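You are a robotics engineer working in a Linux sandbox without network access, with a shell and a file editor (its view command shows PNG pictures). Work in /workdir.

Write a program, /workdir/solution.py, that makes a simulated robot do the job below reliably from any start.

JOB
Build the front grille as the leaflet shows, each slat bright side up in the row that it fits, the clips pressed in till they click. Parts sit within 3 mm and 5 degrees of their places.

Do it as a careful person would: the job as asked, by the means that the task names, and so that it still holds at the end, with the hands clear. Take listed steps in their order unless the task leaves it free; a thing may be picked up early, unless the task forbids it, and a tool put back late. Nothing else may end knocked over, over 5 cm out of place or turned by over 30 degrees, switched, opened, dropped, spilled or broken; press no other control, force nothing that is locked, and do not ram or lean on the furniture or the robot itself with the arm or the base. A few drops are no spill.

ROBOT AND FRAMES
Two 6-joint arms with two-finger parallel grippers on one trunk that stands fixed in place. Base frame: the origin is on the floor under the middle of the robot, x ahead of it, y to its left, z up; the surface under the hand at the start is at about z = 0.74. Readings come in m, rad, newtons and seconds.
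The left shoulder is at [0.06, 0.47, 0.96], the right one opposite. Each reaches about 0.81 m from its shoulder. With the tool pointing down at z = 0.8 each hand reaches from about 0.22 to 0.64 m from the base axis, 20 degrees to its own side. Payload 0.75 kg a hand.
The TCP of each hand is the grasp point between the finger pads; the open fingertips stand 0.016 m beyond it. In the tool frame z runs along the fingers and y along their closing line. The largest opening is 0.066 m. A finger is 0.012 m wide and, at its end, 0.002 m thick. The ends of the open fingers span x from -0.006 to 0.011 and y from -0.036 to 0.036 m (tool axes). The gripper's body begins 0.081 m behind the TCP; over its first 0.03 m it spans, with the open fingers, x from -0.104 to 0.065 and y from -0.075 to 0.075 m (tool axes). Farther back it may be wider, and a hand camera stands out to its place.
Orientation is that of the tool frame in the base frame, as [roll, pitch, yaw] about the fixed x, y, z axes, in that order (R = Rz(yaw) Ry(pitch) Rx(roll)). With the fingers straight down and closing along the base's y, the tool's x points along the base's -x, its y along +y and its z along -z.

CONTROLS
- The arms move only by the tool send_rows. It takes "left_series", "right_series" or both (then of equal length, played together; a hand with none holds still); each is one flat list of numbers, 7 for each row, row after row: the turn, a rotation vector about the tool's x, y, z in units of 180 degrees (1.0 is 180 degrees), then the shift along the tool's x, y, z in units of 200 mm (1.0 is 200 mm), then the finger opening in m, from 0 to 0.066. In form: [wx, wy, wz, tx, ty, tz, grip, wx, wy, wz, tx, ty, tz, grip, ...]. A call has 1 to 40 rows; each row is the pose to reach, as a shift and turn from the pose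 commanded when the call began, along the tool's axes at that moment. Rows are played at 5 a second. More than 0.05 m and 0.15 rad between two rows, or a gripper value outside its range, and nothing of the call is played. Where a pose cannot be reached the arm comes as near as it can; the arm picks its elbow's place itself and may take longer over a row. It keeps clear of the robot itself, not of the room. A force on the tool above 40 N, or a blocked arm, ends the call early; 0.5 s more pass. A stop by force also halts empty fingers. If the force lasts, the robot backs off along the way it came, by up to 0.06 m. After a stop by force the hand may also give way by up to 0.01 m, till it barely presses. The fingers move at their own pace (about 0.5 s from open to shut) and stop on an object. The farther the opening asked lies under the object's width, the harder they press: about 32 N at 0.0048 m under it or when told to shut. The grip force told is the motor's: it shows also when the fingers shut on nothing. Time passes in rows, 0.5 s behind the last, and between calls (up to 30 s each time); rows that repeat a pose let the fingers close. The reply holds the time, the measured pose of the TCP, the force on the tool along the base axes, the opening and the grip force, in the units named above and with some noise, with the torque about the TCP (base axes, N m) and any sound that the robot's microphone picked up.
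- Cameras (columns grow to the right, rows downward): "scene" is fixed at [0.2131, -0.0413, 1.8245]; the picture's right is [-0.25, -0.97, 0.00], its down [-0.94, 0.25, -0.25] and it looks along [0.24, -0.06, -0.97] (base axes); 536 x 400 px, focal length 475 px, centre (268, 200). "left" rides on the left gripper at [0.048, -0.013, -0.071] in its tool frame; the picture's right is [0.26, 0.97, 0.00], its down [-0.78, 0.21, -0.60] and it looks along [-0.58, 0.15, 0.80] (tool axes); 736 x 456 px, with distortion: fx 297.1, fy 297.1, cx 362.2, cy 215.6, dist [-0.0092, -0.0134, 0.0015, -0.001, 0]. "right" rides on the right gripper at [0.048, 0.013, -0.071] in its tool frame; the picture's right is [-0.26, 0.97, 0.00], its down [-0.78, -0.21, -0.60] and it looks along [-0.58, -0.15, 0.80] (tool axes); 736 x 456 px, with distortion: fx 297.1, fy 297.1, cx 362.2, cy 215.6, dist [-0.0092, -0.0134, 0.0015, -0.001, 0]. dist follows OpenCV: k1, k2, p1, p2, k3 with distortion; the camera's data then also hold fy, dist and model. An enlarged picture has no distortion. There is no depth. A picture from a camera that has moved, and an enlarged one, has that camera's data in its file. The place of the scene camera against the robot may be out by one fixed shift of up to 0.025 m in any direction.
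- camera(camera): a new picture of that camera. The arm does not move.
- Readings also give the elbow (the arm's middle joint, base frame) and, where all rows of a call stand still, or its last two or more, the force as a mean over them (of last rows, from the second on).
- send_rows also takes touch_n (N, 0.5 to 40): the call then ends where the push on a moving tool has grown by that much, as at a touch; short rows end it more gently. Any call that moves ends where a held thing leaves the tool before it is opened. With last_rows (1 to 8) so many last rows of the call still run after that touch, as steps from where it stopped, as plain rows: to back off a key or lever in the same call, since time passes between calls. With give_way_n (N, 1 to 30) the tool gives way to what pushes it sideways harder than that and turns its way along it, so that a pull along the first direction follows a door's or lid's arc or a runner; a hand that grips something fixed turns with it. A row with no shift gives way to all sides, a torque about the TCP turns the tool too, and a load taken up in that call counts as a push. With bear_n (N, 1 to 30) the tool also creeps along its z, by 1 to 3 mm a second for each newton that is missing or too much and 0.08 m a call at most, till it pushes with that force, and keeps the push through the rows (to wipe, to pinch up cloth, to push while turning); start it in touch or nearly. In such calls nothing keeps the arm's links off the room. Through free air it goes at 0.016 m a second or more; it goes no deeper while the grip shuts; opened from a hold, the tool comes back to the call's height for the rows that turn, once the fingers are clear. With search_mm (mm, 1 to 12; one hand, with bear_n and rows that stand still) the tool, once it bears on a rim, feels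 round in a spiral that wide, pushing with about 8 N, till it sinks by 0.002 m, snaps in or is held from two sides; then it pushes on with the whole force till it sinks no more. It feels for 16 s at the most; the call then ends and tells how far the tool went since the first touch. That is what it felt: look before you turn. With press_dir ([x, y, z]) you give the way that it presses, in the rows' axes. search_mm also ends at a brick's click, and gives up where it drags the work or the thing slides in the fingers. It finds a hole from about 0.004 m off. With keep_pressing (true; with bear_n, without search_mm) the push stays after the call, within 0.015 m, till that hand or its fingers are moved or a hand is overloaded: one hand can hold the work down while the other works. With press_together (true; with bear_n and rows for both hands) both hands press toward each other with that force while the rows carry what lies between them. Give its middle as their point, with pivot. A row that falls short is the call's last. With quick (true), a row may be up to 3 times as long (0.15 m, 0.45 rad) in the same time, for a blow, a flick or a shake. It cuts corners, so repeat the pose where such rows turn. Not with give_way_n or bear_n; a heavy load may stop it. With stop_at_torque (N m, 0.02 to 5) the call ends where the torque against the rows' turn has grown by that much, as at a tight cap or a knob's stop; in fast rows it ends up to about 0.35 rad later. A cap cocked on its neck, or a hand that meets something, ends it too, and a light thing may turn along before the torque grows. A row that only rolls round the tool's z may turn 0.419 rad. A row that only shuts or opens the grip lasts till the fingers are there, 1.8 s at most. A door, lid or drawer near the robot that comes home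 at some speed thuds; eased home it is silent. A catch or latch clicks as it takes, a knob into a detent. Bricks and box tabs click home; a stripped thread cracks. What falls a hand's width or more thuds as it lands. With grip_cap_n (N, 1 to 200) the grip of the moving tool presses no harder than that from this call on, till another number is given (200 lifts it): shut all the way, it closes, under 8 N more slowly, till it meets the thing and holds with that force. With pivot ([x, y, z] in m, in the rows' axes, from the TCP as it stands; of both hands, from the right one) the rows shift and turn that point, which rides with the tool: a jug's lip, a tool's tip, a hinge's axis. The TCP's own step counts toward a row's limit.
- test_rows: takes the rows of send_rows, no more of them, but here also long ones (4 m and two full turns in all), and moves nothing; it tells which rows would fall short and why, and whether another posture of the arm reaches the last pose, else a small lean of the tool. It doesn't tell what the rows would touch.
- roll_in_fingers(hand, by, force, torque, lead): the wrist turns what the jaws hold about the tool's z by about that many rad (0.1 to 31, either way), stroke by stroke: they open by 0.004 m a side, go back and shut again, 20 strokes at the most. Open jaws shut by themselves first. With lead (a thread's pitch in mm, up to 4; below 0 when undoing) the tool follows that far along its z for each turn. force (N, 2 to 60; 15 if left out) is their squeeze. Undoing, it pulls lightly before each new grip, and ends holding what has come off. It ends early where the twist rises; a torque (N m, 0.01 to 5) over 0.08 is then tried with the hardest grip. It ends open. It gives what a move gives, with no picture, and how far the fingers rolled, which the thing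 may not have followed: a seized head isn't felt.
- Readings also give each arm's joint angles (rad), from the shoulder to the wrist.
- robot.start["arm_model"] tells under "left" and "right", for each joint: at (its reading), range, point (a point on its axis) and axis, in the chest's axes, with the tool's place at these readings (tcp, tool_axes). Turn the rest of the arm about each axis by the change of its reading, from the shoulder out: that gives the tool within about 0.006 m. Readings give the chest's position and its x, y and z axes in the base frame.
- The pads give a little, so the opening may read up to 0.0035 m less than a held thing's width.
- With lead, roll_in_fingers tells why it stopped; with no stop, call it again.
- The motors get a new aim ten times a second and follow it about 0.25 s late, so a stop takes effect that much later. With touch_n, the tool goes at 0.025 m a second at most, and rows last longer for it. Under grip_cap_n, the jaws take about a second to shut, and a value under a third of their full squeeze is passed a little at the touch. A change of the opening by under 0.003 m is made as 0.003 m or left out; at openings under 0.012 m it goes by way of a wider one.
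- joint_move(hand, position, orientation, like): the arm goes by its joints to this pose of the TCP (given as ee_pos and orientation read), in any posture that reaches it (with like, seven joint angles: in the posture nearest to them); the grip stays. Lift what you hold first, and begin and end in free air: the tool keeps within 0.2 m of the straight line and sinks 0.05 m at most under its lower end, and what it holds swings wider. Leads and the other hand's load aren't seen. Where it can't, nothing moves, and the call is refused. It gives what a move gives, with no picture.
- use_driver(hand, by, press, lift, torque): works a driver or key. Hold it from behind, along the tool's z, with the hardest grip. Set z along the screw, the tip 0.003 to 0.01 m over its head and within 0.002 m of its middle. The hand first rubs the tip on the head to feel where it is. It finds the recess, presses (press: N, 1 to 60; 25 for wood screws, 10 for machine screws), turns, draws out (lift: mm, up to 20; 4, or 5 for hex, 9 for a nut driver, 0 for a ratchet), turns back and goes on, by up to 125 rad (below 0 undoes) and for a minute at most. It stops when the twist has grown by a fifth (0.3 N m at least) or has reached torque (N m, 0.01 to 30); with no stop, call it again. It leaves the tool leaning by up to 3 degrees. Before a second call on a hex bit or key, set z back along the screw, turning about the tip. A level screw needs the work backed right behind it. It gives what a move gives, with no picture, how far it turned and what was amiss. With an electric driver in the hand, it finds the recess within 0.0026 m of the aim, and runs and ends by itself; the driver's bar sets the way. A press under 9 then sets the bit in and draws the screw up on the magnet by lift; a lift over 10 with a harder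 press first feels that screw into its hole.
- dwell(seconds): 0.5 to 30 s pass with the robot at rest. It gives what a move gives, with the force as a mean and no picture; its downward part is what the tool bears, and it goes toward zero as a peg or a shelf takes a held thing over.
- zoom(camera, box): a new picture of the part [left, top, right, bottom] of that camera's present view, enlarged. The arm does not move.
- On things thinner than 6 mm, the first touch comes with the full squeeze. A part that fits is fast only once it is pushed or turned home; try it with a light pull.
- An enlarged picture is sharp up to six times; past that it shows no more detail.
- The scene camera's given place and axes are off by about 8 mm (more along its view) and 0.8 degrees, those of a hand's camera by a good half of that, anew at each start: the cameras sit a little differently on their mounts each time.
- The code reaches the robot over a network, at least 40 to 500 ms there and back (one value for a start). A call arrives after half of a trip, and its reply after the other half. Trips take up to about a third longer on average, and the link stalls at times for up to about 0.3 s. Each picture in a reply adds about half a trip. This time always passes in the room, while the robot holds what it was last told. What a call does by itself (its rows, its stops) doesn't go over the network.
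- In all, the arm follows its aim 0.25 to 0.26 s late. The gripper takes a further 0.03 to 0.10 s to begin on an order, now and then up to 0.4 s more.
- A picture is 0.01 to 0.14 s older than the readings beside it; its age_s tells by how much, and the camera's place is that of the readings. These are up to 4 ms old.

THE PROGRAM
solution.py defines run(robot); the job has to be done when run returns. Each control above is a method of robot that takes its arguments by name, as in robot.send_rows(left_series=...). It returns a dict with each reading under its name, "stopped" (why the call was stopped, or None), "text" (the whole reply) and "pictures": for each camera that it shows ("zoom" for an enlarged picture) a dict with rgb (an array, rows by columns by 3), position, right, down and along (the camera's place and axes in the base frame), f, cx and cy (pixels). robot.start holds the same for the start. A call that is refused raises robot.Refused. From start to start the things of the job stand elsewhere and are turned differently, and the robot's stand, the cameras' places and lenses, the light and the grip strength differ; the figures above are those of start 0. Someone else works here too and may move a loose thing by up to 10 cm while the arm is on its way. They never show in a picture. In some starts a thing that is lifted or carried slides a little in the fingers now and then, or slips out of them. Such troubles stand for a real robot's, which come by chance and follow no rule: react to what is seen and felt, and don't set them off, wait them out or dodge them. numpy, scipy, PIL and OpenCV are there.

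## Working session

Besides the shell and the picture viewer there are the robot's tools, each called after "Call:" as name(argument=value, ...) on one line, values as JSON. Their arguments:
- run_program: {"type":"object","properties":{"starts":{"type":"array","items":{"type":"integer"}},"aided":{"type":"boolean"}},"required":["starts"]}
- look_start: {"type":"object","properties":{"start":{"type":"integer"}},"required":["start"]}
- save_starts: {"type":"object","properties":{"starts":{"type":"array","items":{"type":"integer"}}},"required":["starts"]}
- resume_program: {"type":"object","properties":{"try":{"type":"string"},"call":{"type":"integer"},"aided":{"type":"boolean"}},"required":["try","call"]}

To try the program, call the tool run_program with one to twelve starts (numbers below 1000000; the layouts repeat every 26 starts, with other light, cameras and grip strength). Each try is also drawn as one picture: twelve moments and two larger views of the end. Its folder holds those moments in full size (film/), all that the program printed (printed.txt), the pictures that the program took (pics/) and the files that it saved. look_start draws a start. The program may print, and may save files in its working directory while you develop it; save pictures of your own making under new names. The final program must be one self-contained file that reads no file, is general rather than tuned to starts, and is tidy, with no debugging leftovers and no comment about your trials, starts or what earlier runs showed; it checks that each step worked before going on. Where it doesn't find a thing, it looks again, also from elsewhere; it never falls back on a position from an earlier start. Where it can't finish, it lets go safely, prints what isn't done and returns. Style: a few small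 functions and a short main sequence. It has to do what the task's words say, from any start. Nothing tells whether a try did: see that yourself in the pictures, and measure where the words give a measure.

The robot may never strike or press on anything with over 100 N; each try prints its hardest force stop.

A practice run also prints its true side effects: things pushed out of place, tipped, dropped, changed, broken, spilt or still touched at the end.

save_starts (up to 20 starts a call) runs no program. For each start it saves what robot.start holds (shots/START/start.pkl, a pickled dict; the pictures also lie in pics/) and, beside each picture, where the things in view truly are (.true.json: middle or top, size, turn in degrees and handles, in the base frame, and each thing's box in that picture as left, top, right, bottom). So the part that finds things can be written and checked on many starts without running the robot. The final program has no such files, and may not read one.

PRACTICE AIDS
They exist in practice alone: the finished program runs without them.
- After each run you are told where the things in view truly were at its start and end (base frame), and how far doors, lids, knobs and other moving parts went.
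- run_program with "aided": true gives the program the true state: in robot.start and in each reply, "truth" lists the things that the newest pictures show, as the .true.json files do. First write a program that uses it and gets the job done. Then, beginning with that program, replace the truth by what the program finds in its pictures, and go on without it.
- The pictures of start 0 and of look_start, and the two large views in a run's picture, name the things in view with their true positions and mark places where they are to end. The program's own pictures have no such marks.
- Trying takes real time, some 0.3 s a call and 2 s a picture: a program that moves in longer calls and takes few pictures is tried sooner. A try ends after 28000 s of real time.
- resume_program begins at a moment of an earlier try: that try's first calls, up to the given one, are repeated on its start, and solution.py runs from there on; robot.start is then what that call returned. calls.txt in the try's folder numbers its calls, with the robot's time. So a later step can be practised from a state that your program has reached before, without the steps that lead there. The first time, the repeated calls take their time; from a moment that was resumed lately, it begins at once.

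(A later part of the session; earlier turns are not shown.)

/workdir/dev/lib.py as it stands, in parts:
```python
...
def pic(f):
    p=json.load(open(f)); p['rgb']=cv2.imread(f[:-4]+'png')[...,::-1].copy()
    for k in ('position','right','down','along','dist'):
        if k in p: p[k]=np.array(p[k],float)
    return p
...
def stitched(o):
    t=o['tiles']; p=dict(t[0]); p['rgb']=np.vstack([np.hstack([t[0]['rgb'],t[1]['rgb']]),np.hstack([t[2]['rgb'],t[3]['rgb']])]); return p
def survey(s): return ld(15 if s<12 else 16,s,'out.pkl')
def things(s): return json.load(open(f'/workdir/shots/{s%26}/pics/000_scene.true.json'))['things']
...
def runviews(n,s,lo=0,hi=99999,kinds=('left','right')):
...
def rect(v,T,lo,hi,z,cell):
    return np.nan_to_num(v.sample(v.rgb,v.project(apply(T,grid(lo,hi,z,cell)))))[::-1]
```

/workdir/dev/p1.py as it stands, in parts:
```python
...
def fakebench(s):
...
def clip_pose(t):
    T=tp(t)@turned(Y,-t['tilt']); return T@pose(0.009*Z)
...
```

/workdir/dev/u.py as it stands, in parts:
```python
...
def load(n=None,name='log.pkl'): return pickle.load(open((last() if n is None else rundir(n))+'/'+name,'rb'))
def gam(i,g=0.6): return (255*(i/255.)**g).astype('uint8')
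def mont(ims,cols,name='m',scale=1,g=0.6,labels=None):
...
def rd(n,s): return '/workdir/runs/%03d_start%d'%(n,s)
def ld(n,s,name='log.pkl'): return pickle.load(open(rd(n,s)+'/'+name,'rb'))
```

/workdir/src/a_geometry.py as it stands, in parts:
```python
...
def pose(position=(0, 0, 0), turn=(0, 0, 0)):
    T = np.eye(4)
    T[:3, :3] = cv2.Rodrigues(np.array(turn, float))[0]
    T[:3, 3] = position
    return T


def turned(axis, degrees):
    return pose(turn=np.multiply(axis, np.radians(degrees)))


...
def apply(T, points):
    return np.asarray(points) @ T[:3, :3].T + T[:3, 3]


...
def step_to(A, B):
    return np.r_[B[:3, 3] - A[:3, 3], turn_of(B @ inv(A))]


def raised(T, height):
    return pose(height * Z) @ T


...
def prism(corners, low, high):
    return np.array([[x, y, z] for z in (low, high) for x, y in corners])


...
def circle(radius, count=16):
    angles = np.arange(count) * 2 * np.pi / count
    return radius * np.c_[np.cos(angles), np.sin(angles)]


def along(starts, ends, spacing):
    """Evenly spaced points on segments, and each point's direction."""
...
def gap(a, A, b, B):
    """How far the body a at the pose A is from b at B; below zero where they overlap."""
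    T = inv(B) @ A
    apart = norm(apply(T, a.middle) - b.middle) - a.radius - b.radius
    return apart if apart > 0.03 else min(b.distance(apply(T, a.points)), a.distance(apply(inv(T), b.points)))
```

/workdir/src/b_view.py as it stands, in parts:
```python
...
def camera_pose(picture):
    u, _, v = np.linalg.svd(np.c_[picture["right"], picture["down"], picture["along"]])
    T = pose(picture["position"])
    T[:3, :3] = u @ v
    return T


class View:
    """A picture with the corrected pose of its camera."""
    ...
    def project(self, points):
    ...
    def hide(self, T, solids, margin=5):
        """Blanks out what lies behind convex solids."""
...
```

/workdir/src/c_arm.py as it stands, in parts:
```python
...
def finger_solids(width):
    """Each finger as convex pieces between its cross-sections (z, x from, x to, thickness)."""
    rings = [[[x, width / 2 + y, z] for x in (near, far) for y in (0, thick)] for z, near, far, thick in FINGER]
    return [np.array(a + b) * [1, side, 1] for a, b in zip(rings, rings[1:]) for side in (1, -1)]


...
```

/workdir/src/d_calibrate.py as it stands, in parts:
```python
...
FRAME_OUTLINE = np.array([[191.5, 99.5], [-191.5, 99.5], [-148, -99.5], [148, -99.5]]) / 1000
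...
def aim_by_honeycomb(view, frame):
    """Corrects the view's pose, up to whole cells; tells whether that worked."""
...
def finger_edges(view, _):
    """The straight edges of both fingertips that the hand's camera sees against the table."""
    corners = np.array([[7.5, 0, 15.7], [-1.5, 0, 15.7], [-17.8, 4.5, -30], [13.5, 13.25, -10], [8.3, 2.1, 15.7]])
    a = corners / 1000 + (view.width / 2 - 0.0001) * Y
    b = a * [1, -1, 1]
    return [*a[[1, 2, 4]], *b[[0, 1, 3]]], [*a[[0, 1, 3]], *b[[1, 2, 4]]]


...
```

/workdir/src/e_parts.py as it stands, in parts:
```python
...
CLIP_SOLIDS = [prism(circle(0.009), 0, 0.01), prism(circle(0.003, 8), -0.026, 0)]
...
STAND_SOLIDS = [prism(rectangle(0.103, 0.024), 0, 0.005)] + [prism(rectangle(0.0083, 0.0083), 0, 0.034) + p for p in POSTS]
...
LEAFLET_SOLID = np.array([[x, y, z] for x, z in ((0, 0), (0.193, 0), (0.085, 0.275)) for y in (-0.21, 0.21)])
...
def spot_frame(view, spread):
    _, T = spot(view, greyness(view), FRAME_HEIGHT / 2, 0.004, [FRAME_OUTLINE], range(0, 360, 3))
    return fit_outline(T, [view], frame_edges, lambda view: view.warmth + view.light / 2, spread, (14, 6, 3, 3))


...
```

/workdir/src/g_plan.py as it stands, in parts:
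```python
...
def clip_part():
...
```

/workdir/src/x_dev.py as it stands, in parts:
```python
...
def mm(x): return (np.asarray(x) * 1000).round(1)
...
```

View /workdir/tmp/m.png

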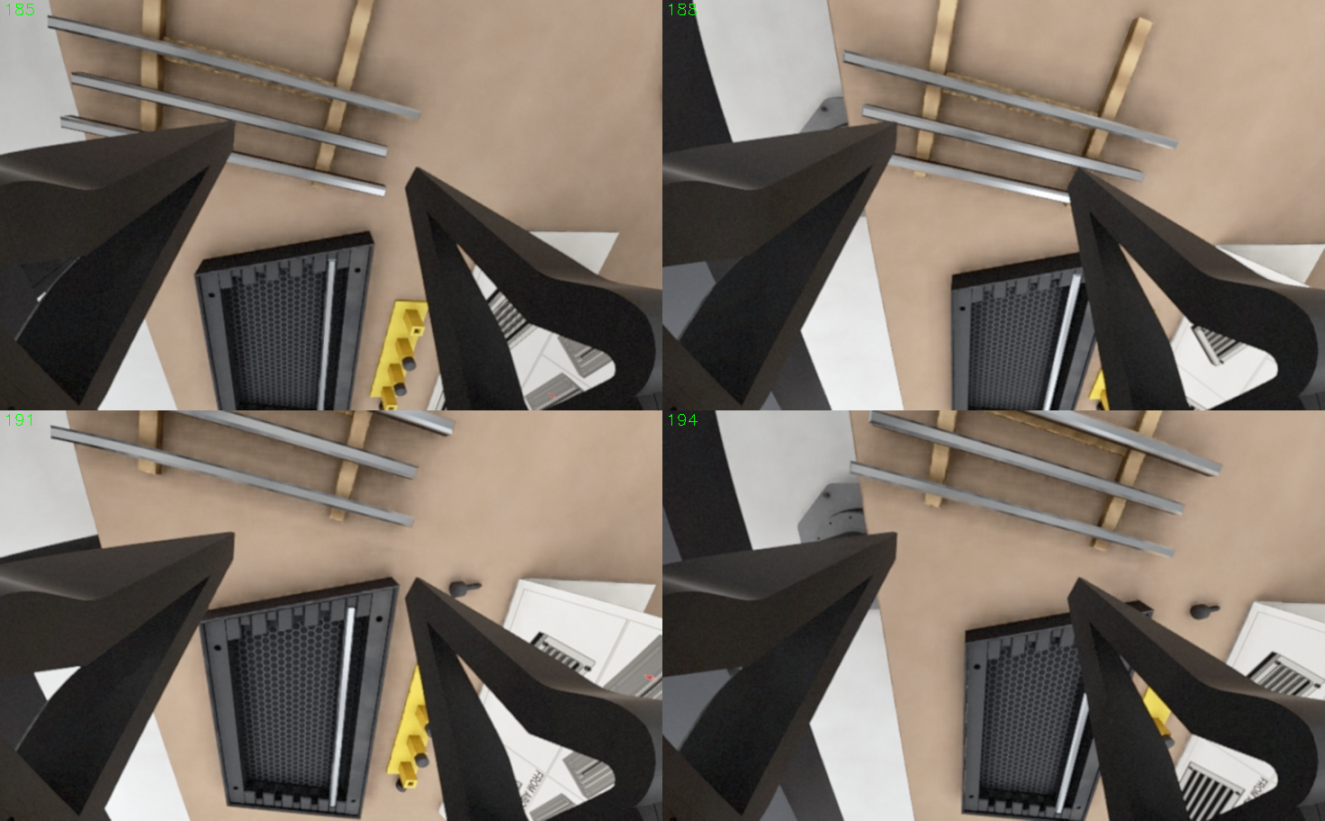

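```bash
cd /workdir/dev && cat p1.py; echo ------; cat p2.py
```

```text
from lib import *
NAMES=['longest','long','medium','short','shortest']
def tp(t): return pose(t['centre'])@turned(Z,t['yaw'])
def fakebench(s):
    b=Bench.__new__(Bench); b.arms=[Arm(Fake(s),x) for x in('left','right')]
    tr=max([things(s)]+([survey(s)['truth'] or []] if s<24 else []),key=lambda l:sum(t['name']=='push clip' for t in l)); th={t['name']:t for t in things(s)+((survey(s)['truth'] or []) if s<24 else [])}
    b.frame=raised(tp(th['grille frame']),-0.015); b.things={}
    def on(t): T=tp(t); T[2,3]=TABLE; return T
    if 'clip stand' in th: b.things['stand']=(Body(STAND_SOLIDS),on(th['clip stand']))
    b.things['rest']=(Body([prism(bar,0,0.012) for bar in REST_BARS]),on(th['slat rest']))
    lf=th.get('leaflet'); 
    if s<24:
        p=stitched(survey(s)); v=View(p,camera_pose(p)); seen,sh=spot_frame(v,[0.01,0.01,0.03,0.01,0.01,0.05]); v.T=b.frame@inv(seen)@v.T
        b.things['leaflet']=(Body([LEAFLET_SOLID]),spot_leaflet(v,b.frame)[1])
    return b,tr,th
def clip_pose(t):
    T=tp(t)@turned(Y,-t['tilt']); return T@pose(0.009*Z)
def slat_pose(t):
    T=tp(t)
    if t['tilt']>60: T=T@turned(X,90)
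    return T
def show(r):
    cost,chain,m=r
    if chain is None: return 'NONE'
    return '%.0f:'%cost+'>'.join('%s%d/%d'%(h.arm.side[0],round(1000*apply(h.grasp.pose,TIP)[0]),round(np.degrees(np.arccos(-h.grasp.pose[2,2])))) for h in chain[:-1])
def best(b,part,T,th,targets):
    fixed=[*b.things.values(),(PLATFORM,np.eye(4))]
    takes=holds(b.arms,part,T,fixed+th,[0.012,0.007])
    ps=[plan(b,part,takes,holds(b.arms,part,t,fixed+th[:1],[0.009])) for t in targets]
    return min(ps,key=lambda r:r[0]),len(takes)
if __name__=='__main__':
  for s in map(int,sys.argv[2:]):
    b,tr,th=fakebench(s); t0=time.time(); out=[]
    if 's' in sys.argv[1]:
        for row,n in enumerate(NAMES):
            others=[(slat_part(SLAT_LENGTHS[k]).body,slat_pose(th[NAMES[k]+' grille slat'])) for k in range(row+1,5)]
            r,nt=best(b,slat_part(SLAT_LENGTHS[row]),slat_pose(th[n+' grille slat']),[(Body([prism(FRAME_OUTLINE,0,0.008)]),b.frame)]+others,[b.frame@pose([0,0.054-0.027*row,0.016])]); out.append(show(r))
    if 'u' in sys.argv[1]:
        T=tp(th['grille surround']); T[2,3]=TABLE
        r,nt=best(b,surround_part(),T,[(Body([prism(FRAME_OUTLINE,0,0.024)]),b.frame)],[raised(b.frame,DECK)]); out.append('S '+show(r))
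    if 'c' in sys.argv[1]:
        cl=[clip_pose(t) for t in tr if t['name']=='push clip']; part=clip_part()
        grille=Body([prism(FRAME_OUTLINE,0,0.029),prism(SURROUND_OUTER,0,0.036)]),b.frame
        for T in cl:
            r,nt=best(b,part,T,[grille]+[(part.body,S) for S in cl if S is not T],[b.frame@pose([*h,0.04]) for h in HOLES]); out.append(('U ' if T[2,2]>.9 else 'L ')+show(r))
    print(s,'%.0fs'%(time.time()-t0),' | '.join(out),flush=True)
------
from p1 import *
for s in map(int,sys.argv[1:]):
    b,tr,th=fakebench(s); cl=[clip_pose(t) for t in tr if t['name']=='push clip']; part=clip_part()
    grille=Body([prism(FRAME_OUTLINE,0,0.029),prism(SURROUND_OUTER,0,0.036)]),b.frame
    for T in cl:
        if T[2,2]>.9: continue
        out=[]
        for drop in (None,'stand','leaflet'):
            fixed=[v for k,v in b.things.items() if k!=drop]+[grille]
            tk=holds(b.arms,part,T,fixed,[0.012,0.007]); h=min(tk,key=lambda h:h.cost,default=None)
            out.append('-' if h is None else '%s%d/%d c%.0f'%(h.arm.side[0],round(1000*apply(h.grasp.pose,TIP)[2]),round(np.degrees(np.arccos(-h.grasp.pose[2,2]))),h.cost))
            if drop is None and h and h.cost<8: break
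        else: print(s,T[:2,3].round(2),'head dir %.0f'%np.degrees(np.arctan2(T[1,2],T[0,2])),out,flush=True)
```

```bash
cd /workdir/dev && cat > p3.py <<'E'
from p1 import *
ims=[]
def top(b,cl,s,extra=()):
    S=b.things['stand'][1]; im=np.full((330,330,3),255,'uint8'); k=900
    def px(P): Q=apply(inv(S),P)[:,:2]; sg=np.sign(inv(S)[:3,:3]@X)[1]; Q=Q*sg; return np.int32(np.c_[165+k*Q[:,0],165-k*Q[:,1]])
    def body(solids,T,col):
        for c in solids: cv2.polylines(im,[cv2.convexHull(px(apply(T,c)))],True,col,1)
    body(STAND_SOLIDS,S,(200,150,0)); body([prism(FRAME_OUTLINE,0,.01)],b.frame,(0,0,0))
    if 'leaflet' in b.things: body([LEAFLET_SOLID],b.things['leaflet'][1],(120,120,120))
    for T in cl: body(CLIP_SOLIDS,T,(255,0,0) if T[2,2]<.9 else (0,0,255))
    return im
if __name__=='__main__':
    for s in range(26):
        b,tr,th=fakebench(s); cl=[clip_pose(t) for t in tr if t['name']=='push clip']
        if 'stand' in b.things: ims.append(top(b,cl,s))
        else: ims.append(np.zeros((330,330,3),'uint8'))
    mont([i[40:260] for i in ims],5,g=1)
E
python3 p3.py
```

```text
(no output)
```

View /workdir/tmp/m.png

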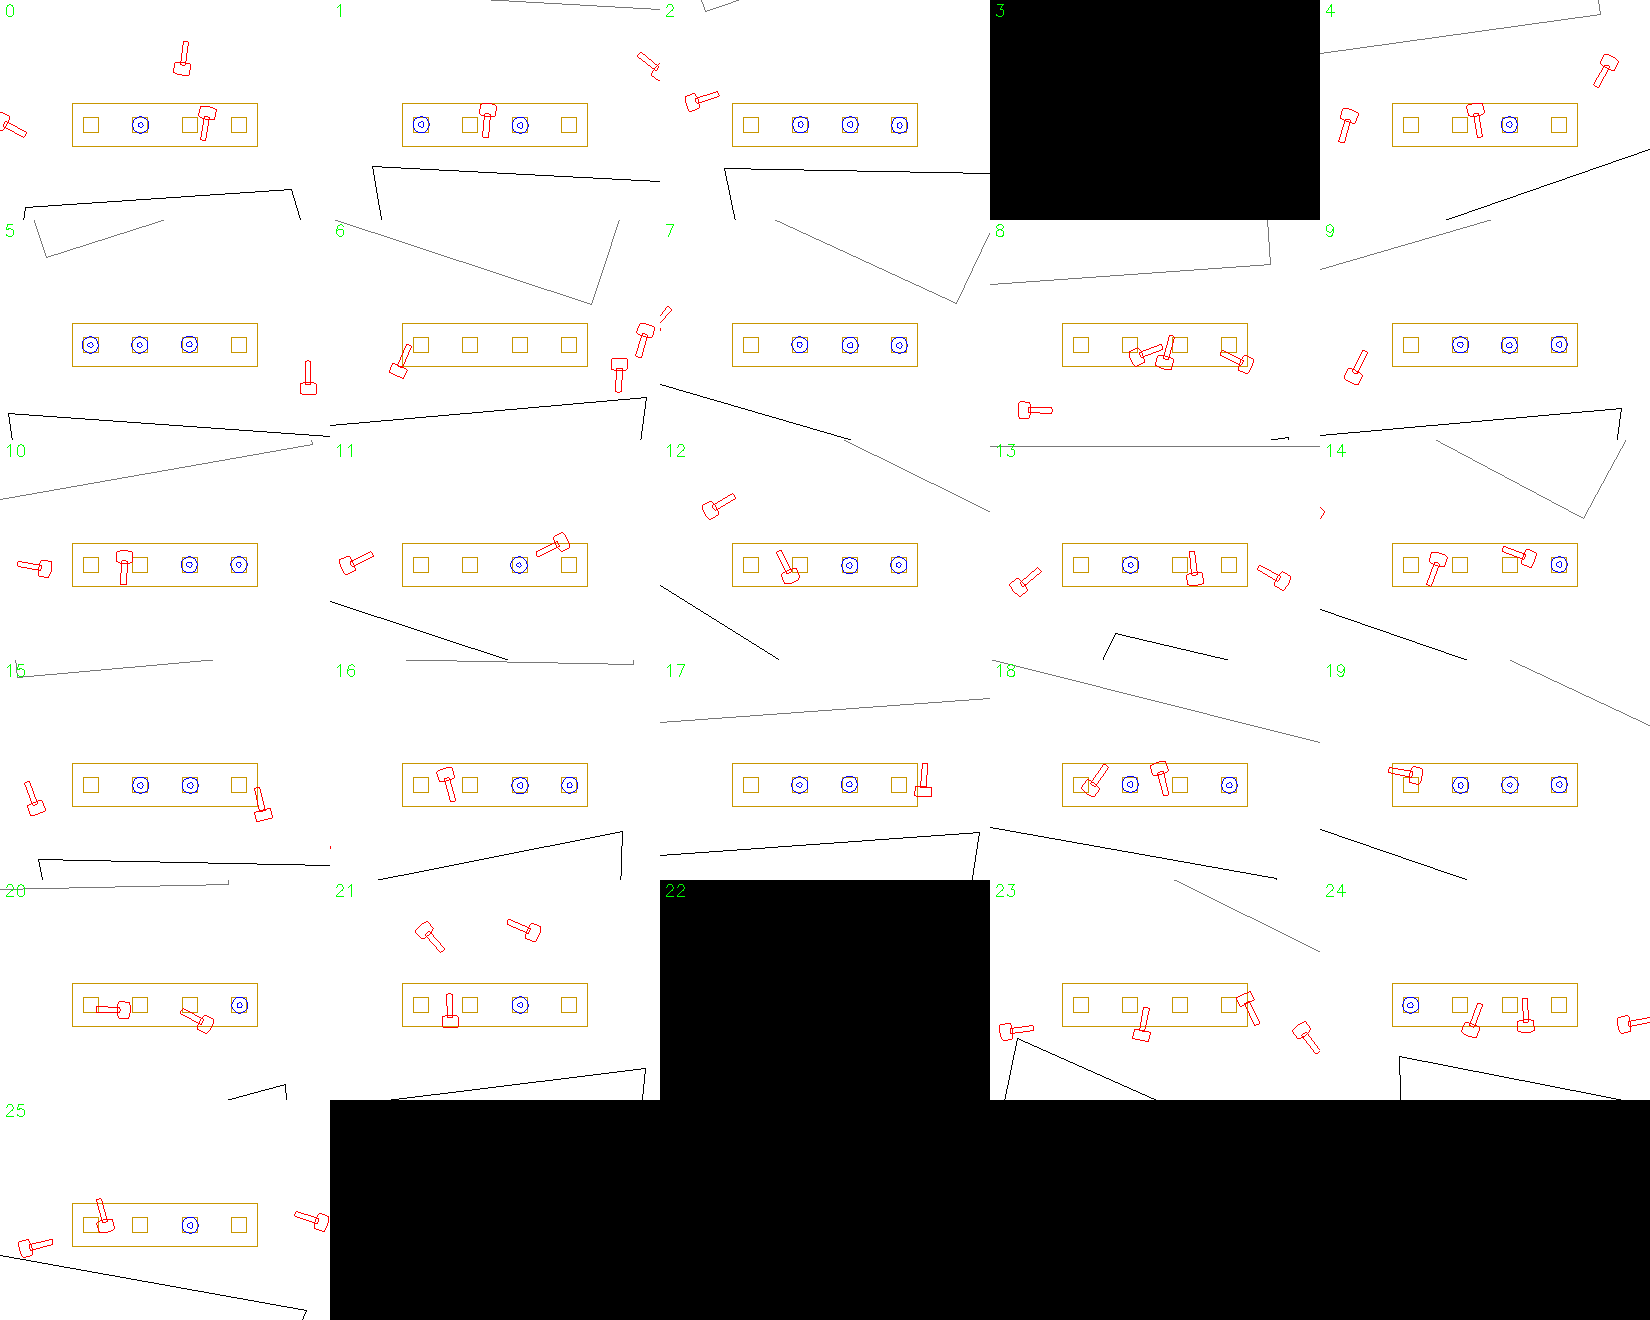

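```bash
cd /workdir/dev && cat > p4.py <<'E'
from p1 import *
ims=[];labs=[]
for s in (0,1,4,8,10,11,12,13,14,16,18,19,20,21,23):
    b,tr,th=fakebench(s)
    S=b.things['stand'][1]
    for t in tr:
        if t['name']=='push clip' and t['tilt']>10:
            T=clip_pose(t); g=gap(clip_part().body,T,*b.things['stand'])
            if g<0.003: print(s,t['centre'],t['yaw'],t['tilt'],mm(g),end=' | ')
    p=stitched(survey(s)); v=View(p,camera_pose(p)); seen,sh=spot_frame(v,[0.01,0.01,0.03,0.01,0.01,0.05]); v.T=b.frame@inv(seen)@v.T
    ims.append(rect(v,S,[-0.13,-0.06],[0.13,0.06],0.012,0.0006)); labs.append(s)
mont(ims,3,labels=labs)
E
python3 p4.py
```

```text
0 [0.57, -0.195, 0.752] 171.0 77 0.3 | 1 [0.569, -0.068, 0.752] 176.0 77 0.3 | 4 [0.583, -0.112, 0.752] 171.0 77 0.3 | 8 [0.636, -0.114, 0.752] -70.0 77 -3.3 | 8 [0.637, -0.136, 0.752] -18.0 77 -1.1 | 8 [0.625, -0.21, 0.752] 63.0 77 -0.7 | 10 [0.603, 0.054, 0.752] -178.0 77 0.2 | 11 [0.631, -0.259, 0.752] 130.0 77 0.3 | 12 [0.577, -0.047, 0.752] 54.0 77 -3.7 | 13 [0.618, 0.057, 0.752] 7.0 77 0.3 | 14 [0.583, -0.041, 0.752] -175.0 77 0.3 | 14 [0.638, -0.118, 0.752] 93.0 77 0.3 | 16 [0.633, -0.188, 0.752] -177.0 77 0.3 | 18 [0.572, 0.075, 0.752] -23.0 77 -6.0 | 18 [0.585, 0.004, 0.752] -153.0 77 0.3 | 19 [0.579, 0.095, 0.752] 100.0 77 -5.6 | 20 [0.646, -0.113, 0.752] 76.0 77 -2.3 | 20 [0.616, -0.201, 0.752] 48.0 77 -1.6 | 21 [0.565, -0.1, 0.752] 2.0 77 0.3 | 23 [0.576, -0.013, 0.749] 9.0 89 0.7 | 23 [0.63, -0.12, 0.749] -135.0 89 -3.8 | 
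```

View /workdir/tmp/m.png

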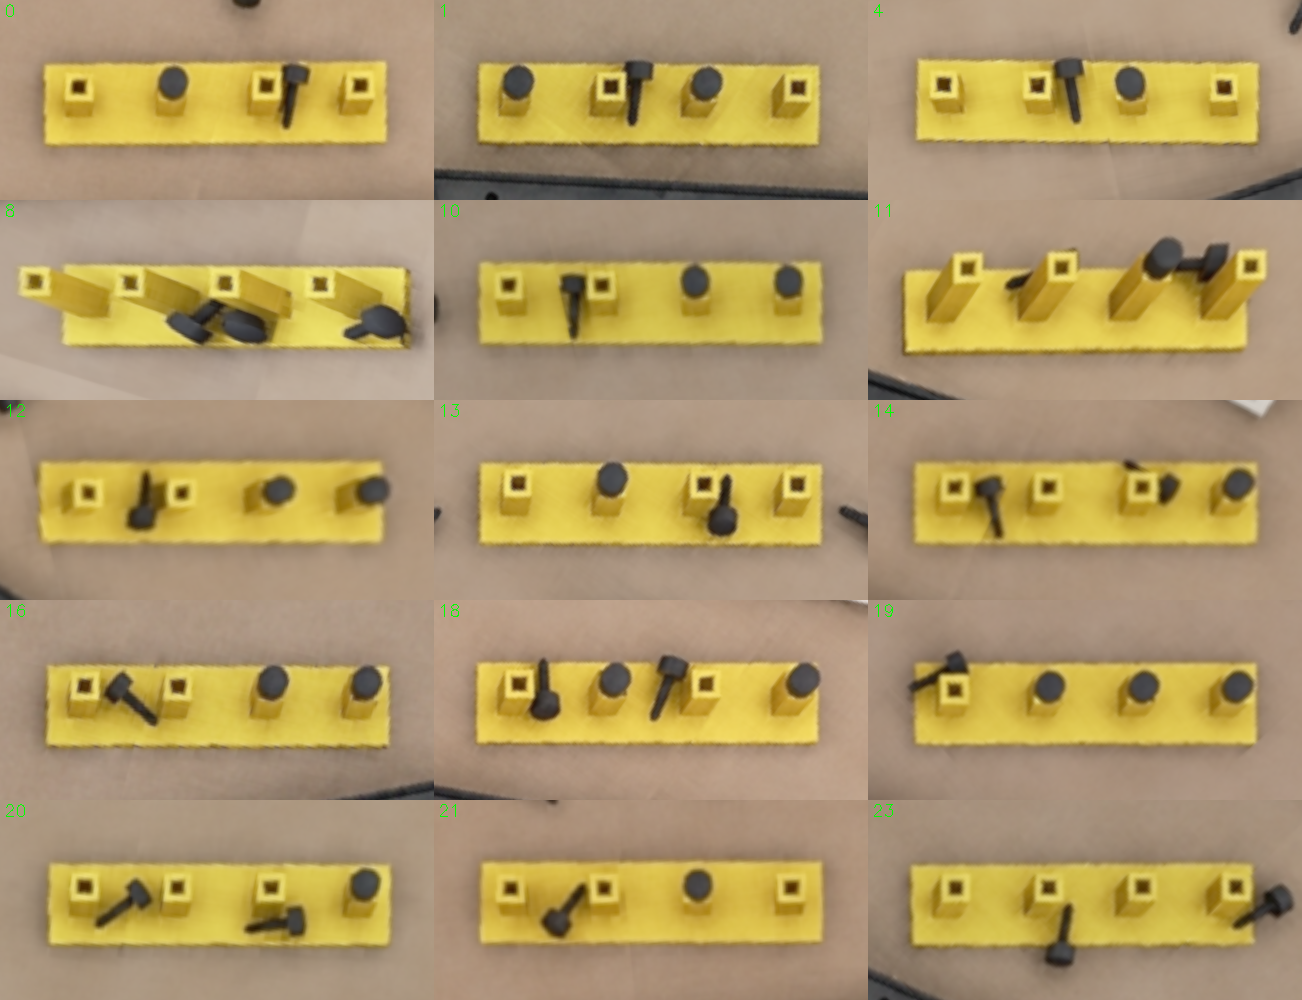

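```bash
cd /workdir/dev && cat > p5.py <<'E'
from lib import *
for s in range(26):
    st=pickle.load(open(f'/workdir/shots/{s}/start.pkl','rb')); p=st['pictures']['scene']; f=[t for t in things(s) if t['name']=='grille frame'][0]
    d=np.array(f['centre'])-p['position']; F=turned(Z,f['yaw'])
    print(s,np.round(p['position'],2),'f',round(p['f']),p['rgb'].shape[:2],'frame',f['centre'][:2],f['yaw'],'slope in frame xy',(d@F[:3,:3]/-d[2])[:2].round(2),'mm/px %.1f'%(1000*norm(d)/p['f']))
E
python3 p5.py
```

```text
0 [ 0.21 -0.04  1.82] f 475 (400, 536) frame [0.389, -0.15] 94.0 slope in frame xy [-0.11 -0.16] mm/px 2.3
1 [0.19 0.11 1.83] f 463 (400, 536) frame [0.411, -0.13] -92.0 slope in frame xy [0.21 0.21] mm/px 2.4
2 [ 0.32 -0.47  1.9 ] f 310 (400, 536) frame [0.398, -0.108] -90.0 slope in frame xy [-0.32  0.06] mm/px 3.9
3 [0.21 0.57 1.68] f 323 (400, 536) frame [0.438, -0.104] -99.0 slope in frame xy [0.68 0.35] mm/px 3.6
4 [ 0.19 -0.1   1.94] f 479 (400, 536) frame [0.392, -0.135] -89.0 slope in frame xy [0.03 0.17] mm/px 2.5
5 [ 0.1  -0.05  2.14] f 550 (400, 536) frame [0.425, -0.113] -94.0 slope in frame xy [0.03 0.23] mm/px 2.6
6 [0.32 0.31 1.82] f 312 (400, 536) frame [0.446, -0.086] -85.0 slope in frame xy [0.38 0.08] mm/px 3.7
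7 [0.17 0.22 1.91] f 409 (400, 536) frame [0.445, -0.113] -91.0 slope in frame xy [0.28 0.24] mm/px 3.0
8 [ 0.3  -0.89  1.45] f 484 (400, 536) frame [0.417, -0.087] -84.0 slope in frame xy [-1.12  0.29] mm/px 2.2
9 [ 0.07 -0.04  2.2 ] f 550 (400, 536) frame [0.367, 0.008] -91.0 slope in frame xy [-0.04  0.2 ] mm/px 2.7
10 [ 0.08 -0.09  2.25] f 550 (400, 536) frame [0.385, 0.045] -81.0 slope in frame xy [-0.05  0.21] mm/px 2.8
11 [-0.2   0.18  1.59] f 550 (400, 536) frame [0.405, -0.167] -95.0 slope in frame xy [0.35 0.75] mm/px 2.0
12 [0.2  0.18 1.92] f 382 (400, 536) frame [0.383, -0.077] -92.0 slope in frame xy [0.22 0.16] mm/px 3.2
13 [0.07 0.31 2.15] f 550 (400, 536) frame [0.414, 0.022] 77.0 slope in frame xy [-0.14 -0.29] mm/px 2.7
14 [ 0.18 -0.03  1.94] f 416 (400, 536) frame [0.401, -0.049] -85.0 slope in frame xy [0.03 0.18] mm/px 2.9
15 [0.03 0.17 2.25] f 550 (400, 536) frame [0.398, 0.036] -96.0 slope in frame xy [0.07 0.25] mm/px 2.8
16 [0.12 0.07 2.17] f 550 (400, 536) frame [0.448, -0.169] -92.0 slope in frame xy [0.16 0.24] mm/px 2.7
17 [0.16 0.11 1.86] f 466 (400, 536) frame [0.454, -0.096] -92.0 slope in frame xy [0.18 0.27] mm/px 2.5
18 [0.12 0.2  1.86] f 526 (400, 536) frame [0.398, 0.045] -88.0 slope in frame xy [0.15 0.25] mm/px 2.2
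19 [0.22 0.09 1.89] f 482 (400, 536) frame [0.395, -0.036] -88.0 slope in frame xy [0.12 0.15] mm/px 2.4
20 [0.16 0.09 2.23] f 550 (400, 536) frame [0.416, -0.095] -88.0 slope in frame xy [0.13 0.17] mm/px 2.7
21 [ 0.23 -0.15  1.92] f 418 (400, 536) frame [0.377, -0.139] -83.0 slope in frame xy [0.01 0.12] mm/px 2.8
22 [0.26 0.22 1.93] f 330 (400, 536) frame [0.394, 0.003] -80.0 slope in frame xy [0.2  0.08] mm/px 3.6
23 [0.13 0.13 1.91] f 454 (400, 536) frame [0.399, -0.071] -94.0 slope in frame xy [0.16 0.25] mm/px 2.6
24 [0.1  0.01 2.23] f 550 (400, 536) frame [0.393, -0.079] -90.0 slope in frame xy [0.06 0.2 ] mm/px 2.7
25 [-0.    0.6   2.05] f 517 (400, 536) frame [0.415, 0.0] -95.0 slope in frame xy [0.44 0.36] mm/px 2.9
```

```bash
cd /workdir/dev && cat > r3.py <<'E'
from lib import *
def tp(t): return pose(t['centre'])@turned(Z,t['yaw'])
for n,s in ((25,1),(25,17),(25,18),(20,0),(20,2),(20,9)):
    o=ld(n,s,'out.pkl'); f0=[t for t in things(s) if t['name']=='grille frame'][0]; W=o['frame']@inv(raised(tp(f0),-0.0145))
    print(n,s,[l.strip() for l in open(rd(n,s)+'/log.txt') if 'fingers' in l and '[' in l])
    for call,side,tool,held,name,tr in o.get('peeks',[]):
        if name!='grille slat': continue
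        v=runviews(n,s,call,call)[0][0]; T0=v.T.copy(); mount=o['cal'][side]['mount']
        v.hide(v.tool,finger_solids(v.width))
        fr=[t for t in tr if t['name']=='grille frame']
        ok=aim_by_honeycomb(v,o['frame'])
        P=tool@held; t=min([t for t in tr if name in t['name']],key=lambda t:norm(apply(W,t['centre'])-P[:3,3]))
        d=(apply(W,t['centre'])-P[:3,3])@o['frame'][:3,:3]
        e=step_to(T0@inv(mount),v.T@inv(mount)); F=o['frame'][:3,:3]
        print(s,call,side[0],'slat err',mm(d),'honey',ok,mm(e[:3]@F),mm(e[3:]@F),'frame moved',mm((np.array(fr[0]['centre'])-f0['centre'])@tp(f0)[:3,:3])[:2] if fr else '',v.q.round(2))
E
python3 r3.py
```

```text
25 1 ['61 fingers 1.0 [ 0.4 -0.7  0.1  2.4  0.5  6.5]', '66 fingers 0.97 [ 0.   0.9  0.3  0.2 -0.1  6.4]']
1 102 r slat err [ 0.2  0.4 -0.3] honey True [ 0.4  0.  -0.1] [-0.   1.  -0.3] frame moved [0. 0.] [ 0.57  0.61  1.48  0.43  0.87 -1.24]
1 154 r slat err [ 1.   1.2 -1.1] honey True [ 0.3 -0.1  0. ] [ 0.5  0.9 -0.3] frame moved [0. 0.] [ 0.6   0.55  1.59  0.46  0.81 -1.24]
1 192 l slat err [ 3.8 -1.   0.6] honey False [0.2 0.2 0.7] [ 0.2  2.6 -0.9] frame moved [0. 0.] [-0.92  0.99  0.84 -0.43  0.91 -2.21]
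1 287 l slat err [ 0.8 -0.9 -1. ] honey False [4.3 4.1 1.4] [-31.6  19.3  -6. ] frame moved [-2.  -0.1] [-0.98  0.98  0.79 -0.26  1.04 -2.38]
1 325 l slat err [ 1.7 -1.7 -0.7] honey False [  8.7  -4.8 -83.7] [-114.2 -519.1   28.4] frame moved [-2.  -0.1] [-1.05  1.08  0.6  -0.22  1.11 -2.48]
25 17 ['61 fingers 1.0 [-1.   0.4  0.   1.2  0.6  1.4]', '66 fingers 0.94 [ 0.5 -1.   0.8 -0.6  1.  -1.4]']
17 105 r slat err [-0.4 -2.5 -1.4] honey True [ 0.3 -0.3  0. ] [ 0.9  0.  -0.6] frame moved [0. 0.] [ 0.51  0.74  1.31  0.68  0.89 -1.31]
17 221 r slat err [-5.3 -2.5 16.3] honey True [-3.2  1.  -0.1] [ 0.4  0.6 11.4] frame moved [ 3.1 -1.9] [ 0.54  0.64  1.48  0.7   0.81 -1.34]
25 18 ['63 fingers 1.0 [-0.6 -0.8 -0.3  0.8 -2.   2.7]', '68 fingers 0.97 [ 1.2  0.3  0.4 -1.6  2.1 -9.7]']
18 89 l slat err [ 0.9  1.4 -0.9] honey True [-0.2 -0.3  0.1] [ 0.3 -0.7 -0.1] frame moved [0. 0.] [-0.8   1.02  0.66 -0.03  1.51  0.73]
18 140 l slat err [ 0.5  1.1 -1.1] honey True [ 0.  -0.2  0.1] [ 1.1 -0.9  1.4] frame moved [-1.  0.] [-0.85  0.91  0.86 -0.03  1.41  0.68]
18 296 r slat err [ 1.8 -1.  -0.7] honey False [ 0.3 -0.3  0.3] [1.4 0.7 1.1] frame moved [-1.  0.] [ 0.94  1.04  0.63  0.13  1.33 -0.61]
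18 338 l slat err [ 2.1  1.8 -2.2] honey False [ 0.4 -0.5  0.6] [0.9 6.4 1. ] frame moved [-1.  0.] [-0.92  0.77  1.14 -0.03  1.28  0.62]
18 388 l slat err [ 0.1  1.9 -1. ] honey False [ 0.1 -1.5  0.5] [12.6  0.9  1. ] frame moved [-1.  0.] [-0.96  0.71  1.23 -0.03  1.24  0.57]
20 0 ['62 fingers 1.0 [-1.1  0.1 -0.4  1.   1.4 -1.9]', '67 fingers 1.0 [ 1.3 -0.8  0.7 -1.4  2.   0.9]']
20 2 ['61 fingers 1.0 [-0.6 -1.2  0.1  0.6 -0.2 -3. ]', '66 fingers 0.92 [ 1.   0.4  1.1  1.4 -0.6 -2. ]']
20 9 ['62 fingers 1.0 [ 0.6 -0.7 -0.4 -0.7 -1.5  4.4]', '67 fingers 1.0 [-0.5  0.8  0.4 -0.7 -0.2 -3.6]']
```

```bash
cd /workdir/dev && cat > r4.py <<'E'
from lib import *
ims=[];labs=[]
for n,s,c in ((25,17,105),(25,18,89),(25,1,102),(25,1,192)):
    o=ld(n,s,'out.pkl')
    for call,side,tool,held,name,tr in o.get('peeks',[]):
        if call!=c: continue
        v=runviews(n,s,call,call)[0][0]; k=4
        u0=v.project(apply(v.tool,[0,0,0.005])); x0,y0=int(u0[0]-75),int(u0[1]-90)
        im=cv2.resize(np.uint8(gam(v.rgb,0.5))[y0:y0+150,x0:x0+150],None,fx=k,fy=k,interpolation=cv2.INTER_CUBIC)
        def dots(P,col):
            for u in v.project(P): cv2.circle(im,(int((u[0]-x0+.5)*k),int((u[1]-y0+.5)*k)),1,col,-1)
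        S=v.tool@held
        for y,z,col in((.005,.008,(255,0,0)),(-.005,.008,(255,0,0)),(.005,-.008,(0,255,0)),(-.005,-.008,(0,255,0))): dots(apply(S,[[x,y,z] for x in np.arange(-.15,.15,.002)]),col)
        v.width=0.01; dots(apply(v.tool,along(*finger_edges(v,0),0.001)[0]),(0,255,255))
        ims.append(im); labs.append(f'{s} {c} {side}'); print(v.pic['f'],v.pic['cx'],v.pic['cy'],v.pic.get('fy'),v.pic['dist'])
mont(ims,2,g=1,labels=labs)
E
python3 r4.py
```

```text
Traceback (most recent call last):
  File "/workdir/dev/r4.py", line 13, in <module>
    for y,z,col in((.005,.008,(255,0,0)),(-.005,.008,(255,0,0)),(.005,-.008,(0,255,0)),(-.005,-.008,(0,255,0))): dots(apply(S,[[x,y,z] for x in np.arange(-.15,.15,.002)]),col)
                                                                                                                 ~~~~^^^^^^^^^^^^^^^^^^^^^^^^^^^^^^^^^^^^^^^^^^^^^^^^^^^^^^^^^^
  File "/workdir/dev/r4.py", line 11, in dots
    for u in v.project(P): cv2.circle(im,(int((u[0]-x0+.5)*k),int((u[1]-y0+.5)*k)),1,col,-1)
                           ~~~~~~~~~~^^^^^^^^^^^^^^^^^^^^^^^^^^^^^^^^^^^^^^^^^^^^^^^^^^^^^^^
cv2.error: OpenCV(4.12.0) :-1: error: (-5:Bad argument) in function 'circle'
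> Overload resolution failed:
>  - Can't parse 'center'. Sequence item with index 0 has a wrong type
>  - Can't parse 'center'. Sequence item with index 0 has a wrong type
```

View /workdir/tmp/m.png

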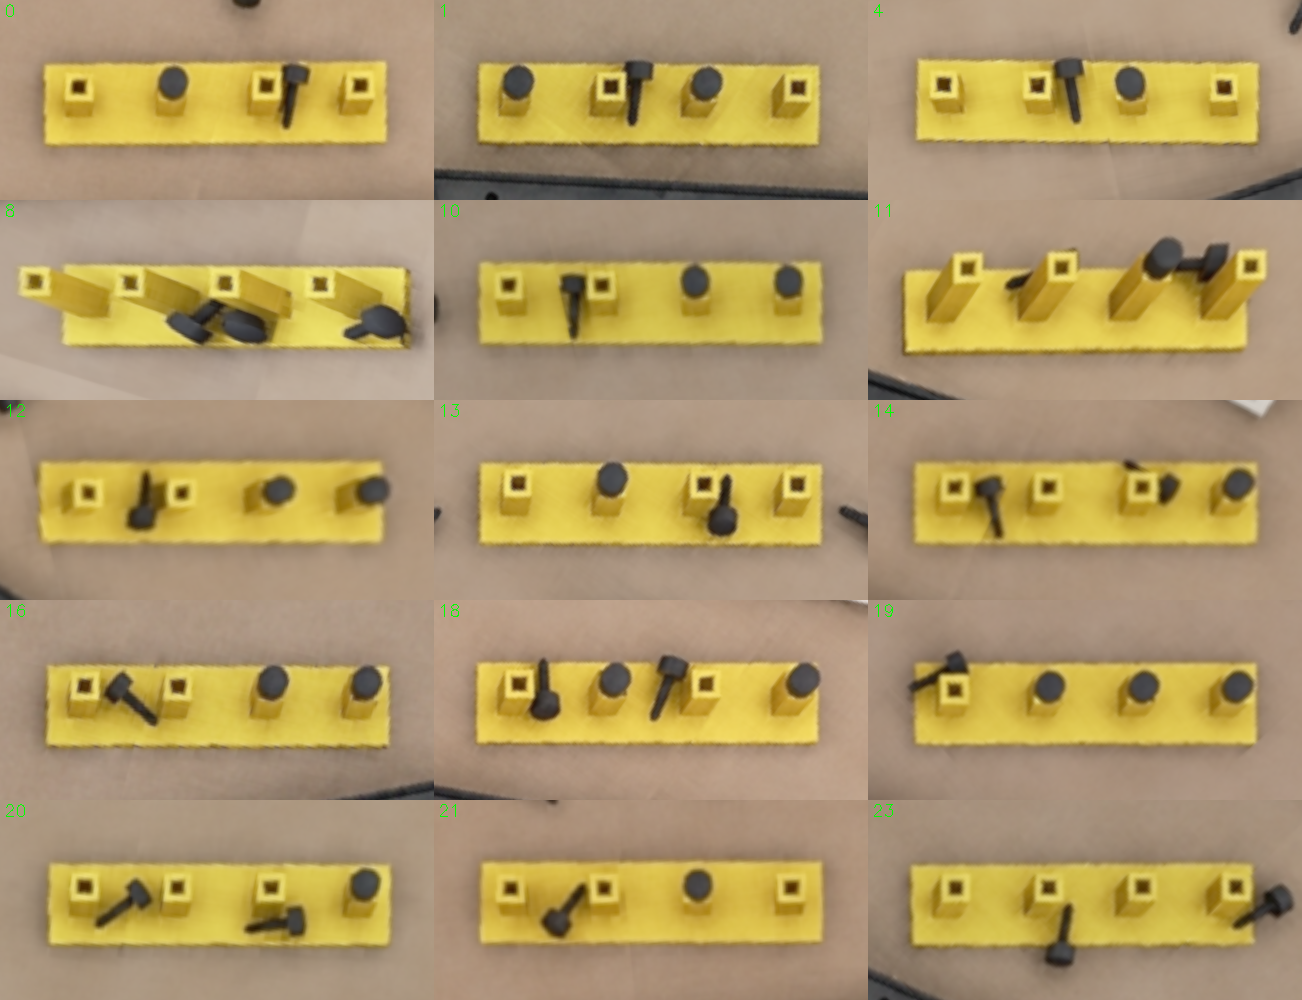

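```bash
cd /workdir/dev && sed -i 's/for u in v.project(P): cv2/for u in np.clip(v.project(P),-999,2000): cv2/' r4.py && python3 r4.py
```

```text
297.1 362.2 215.6 297.1 [-0.0092 -0.0134  0.0015 -0.001   0.    ]
297.1 362.2 215.6 297.1 [-0.0092 -0.0134  0.0015 -0.001   0.    ]
297.1 362.2 215.6 297.1 [-0.0092 -0.0134  0.0015 -0.001   0.    ]
297.1 362.2 215.6 297.1 [-0.0092 -0.0134  0.0015 -0.001   0.    ]
```

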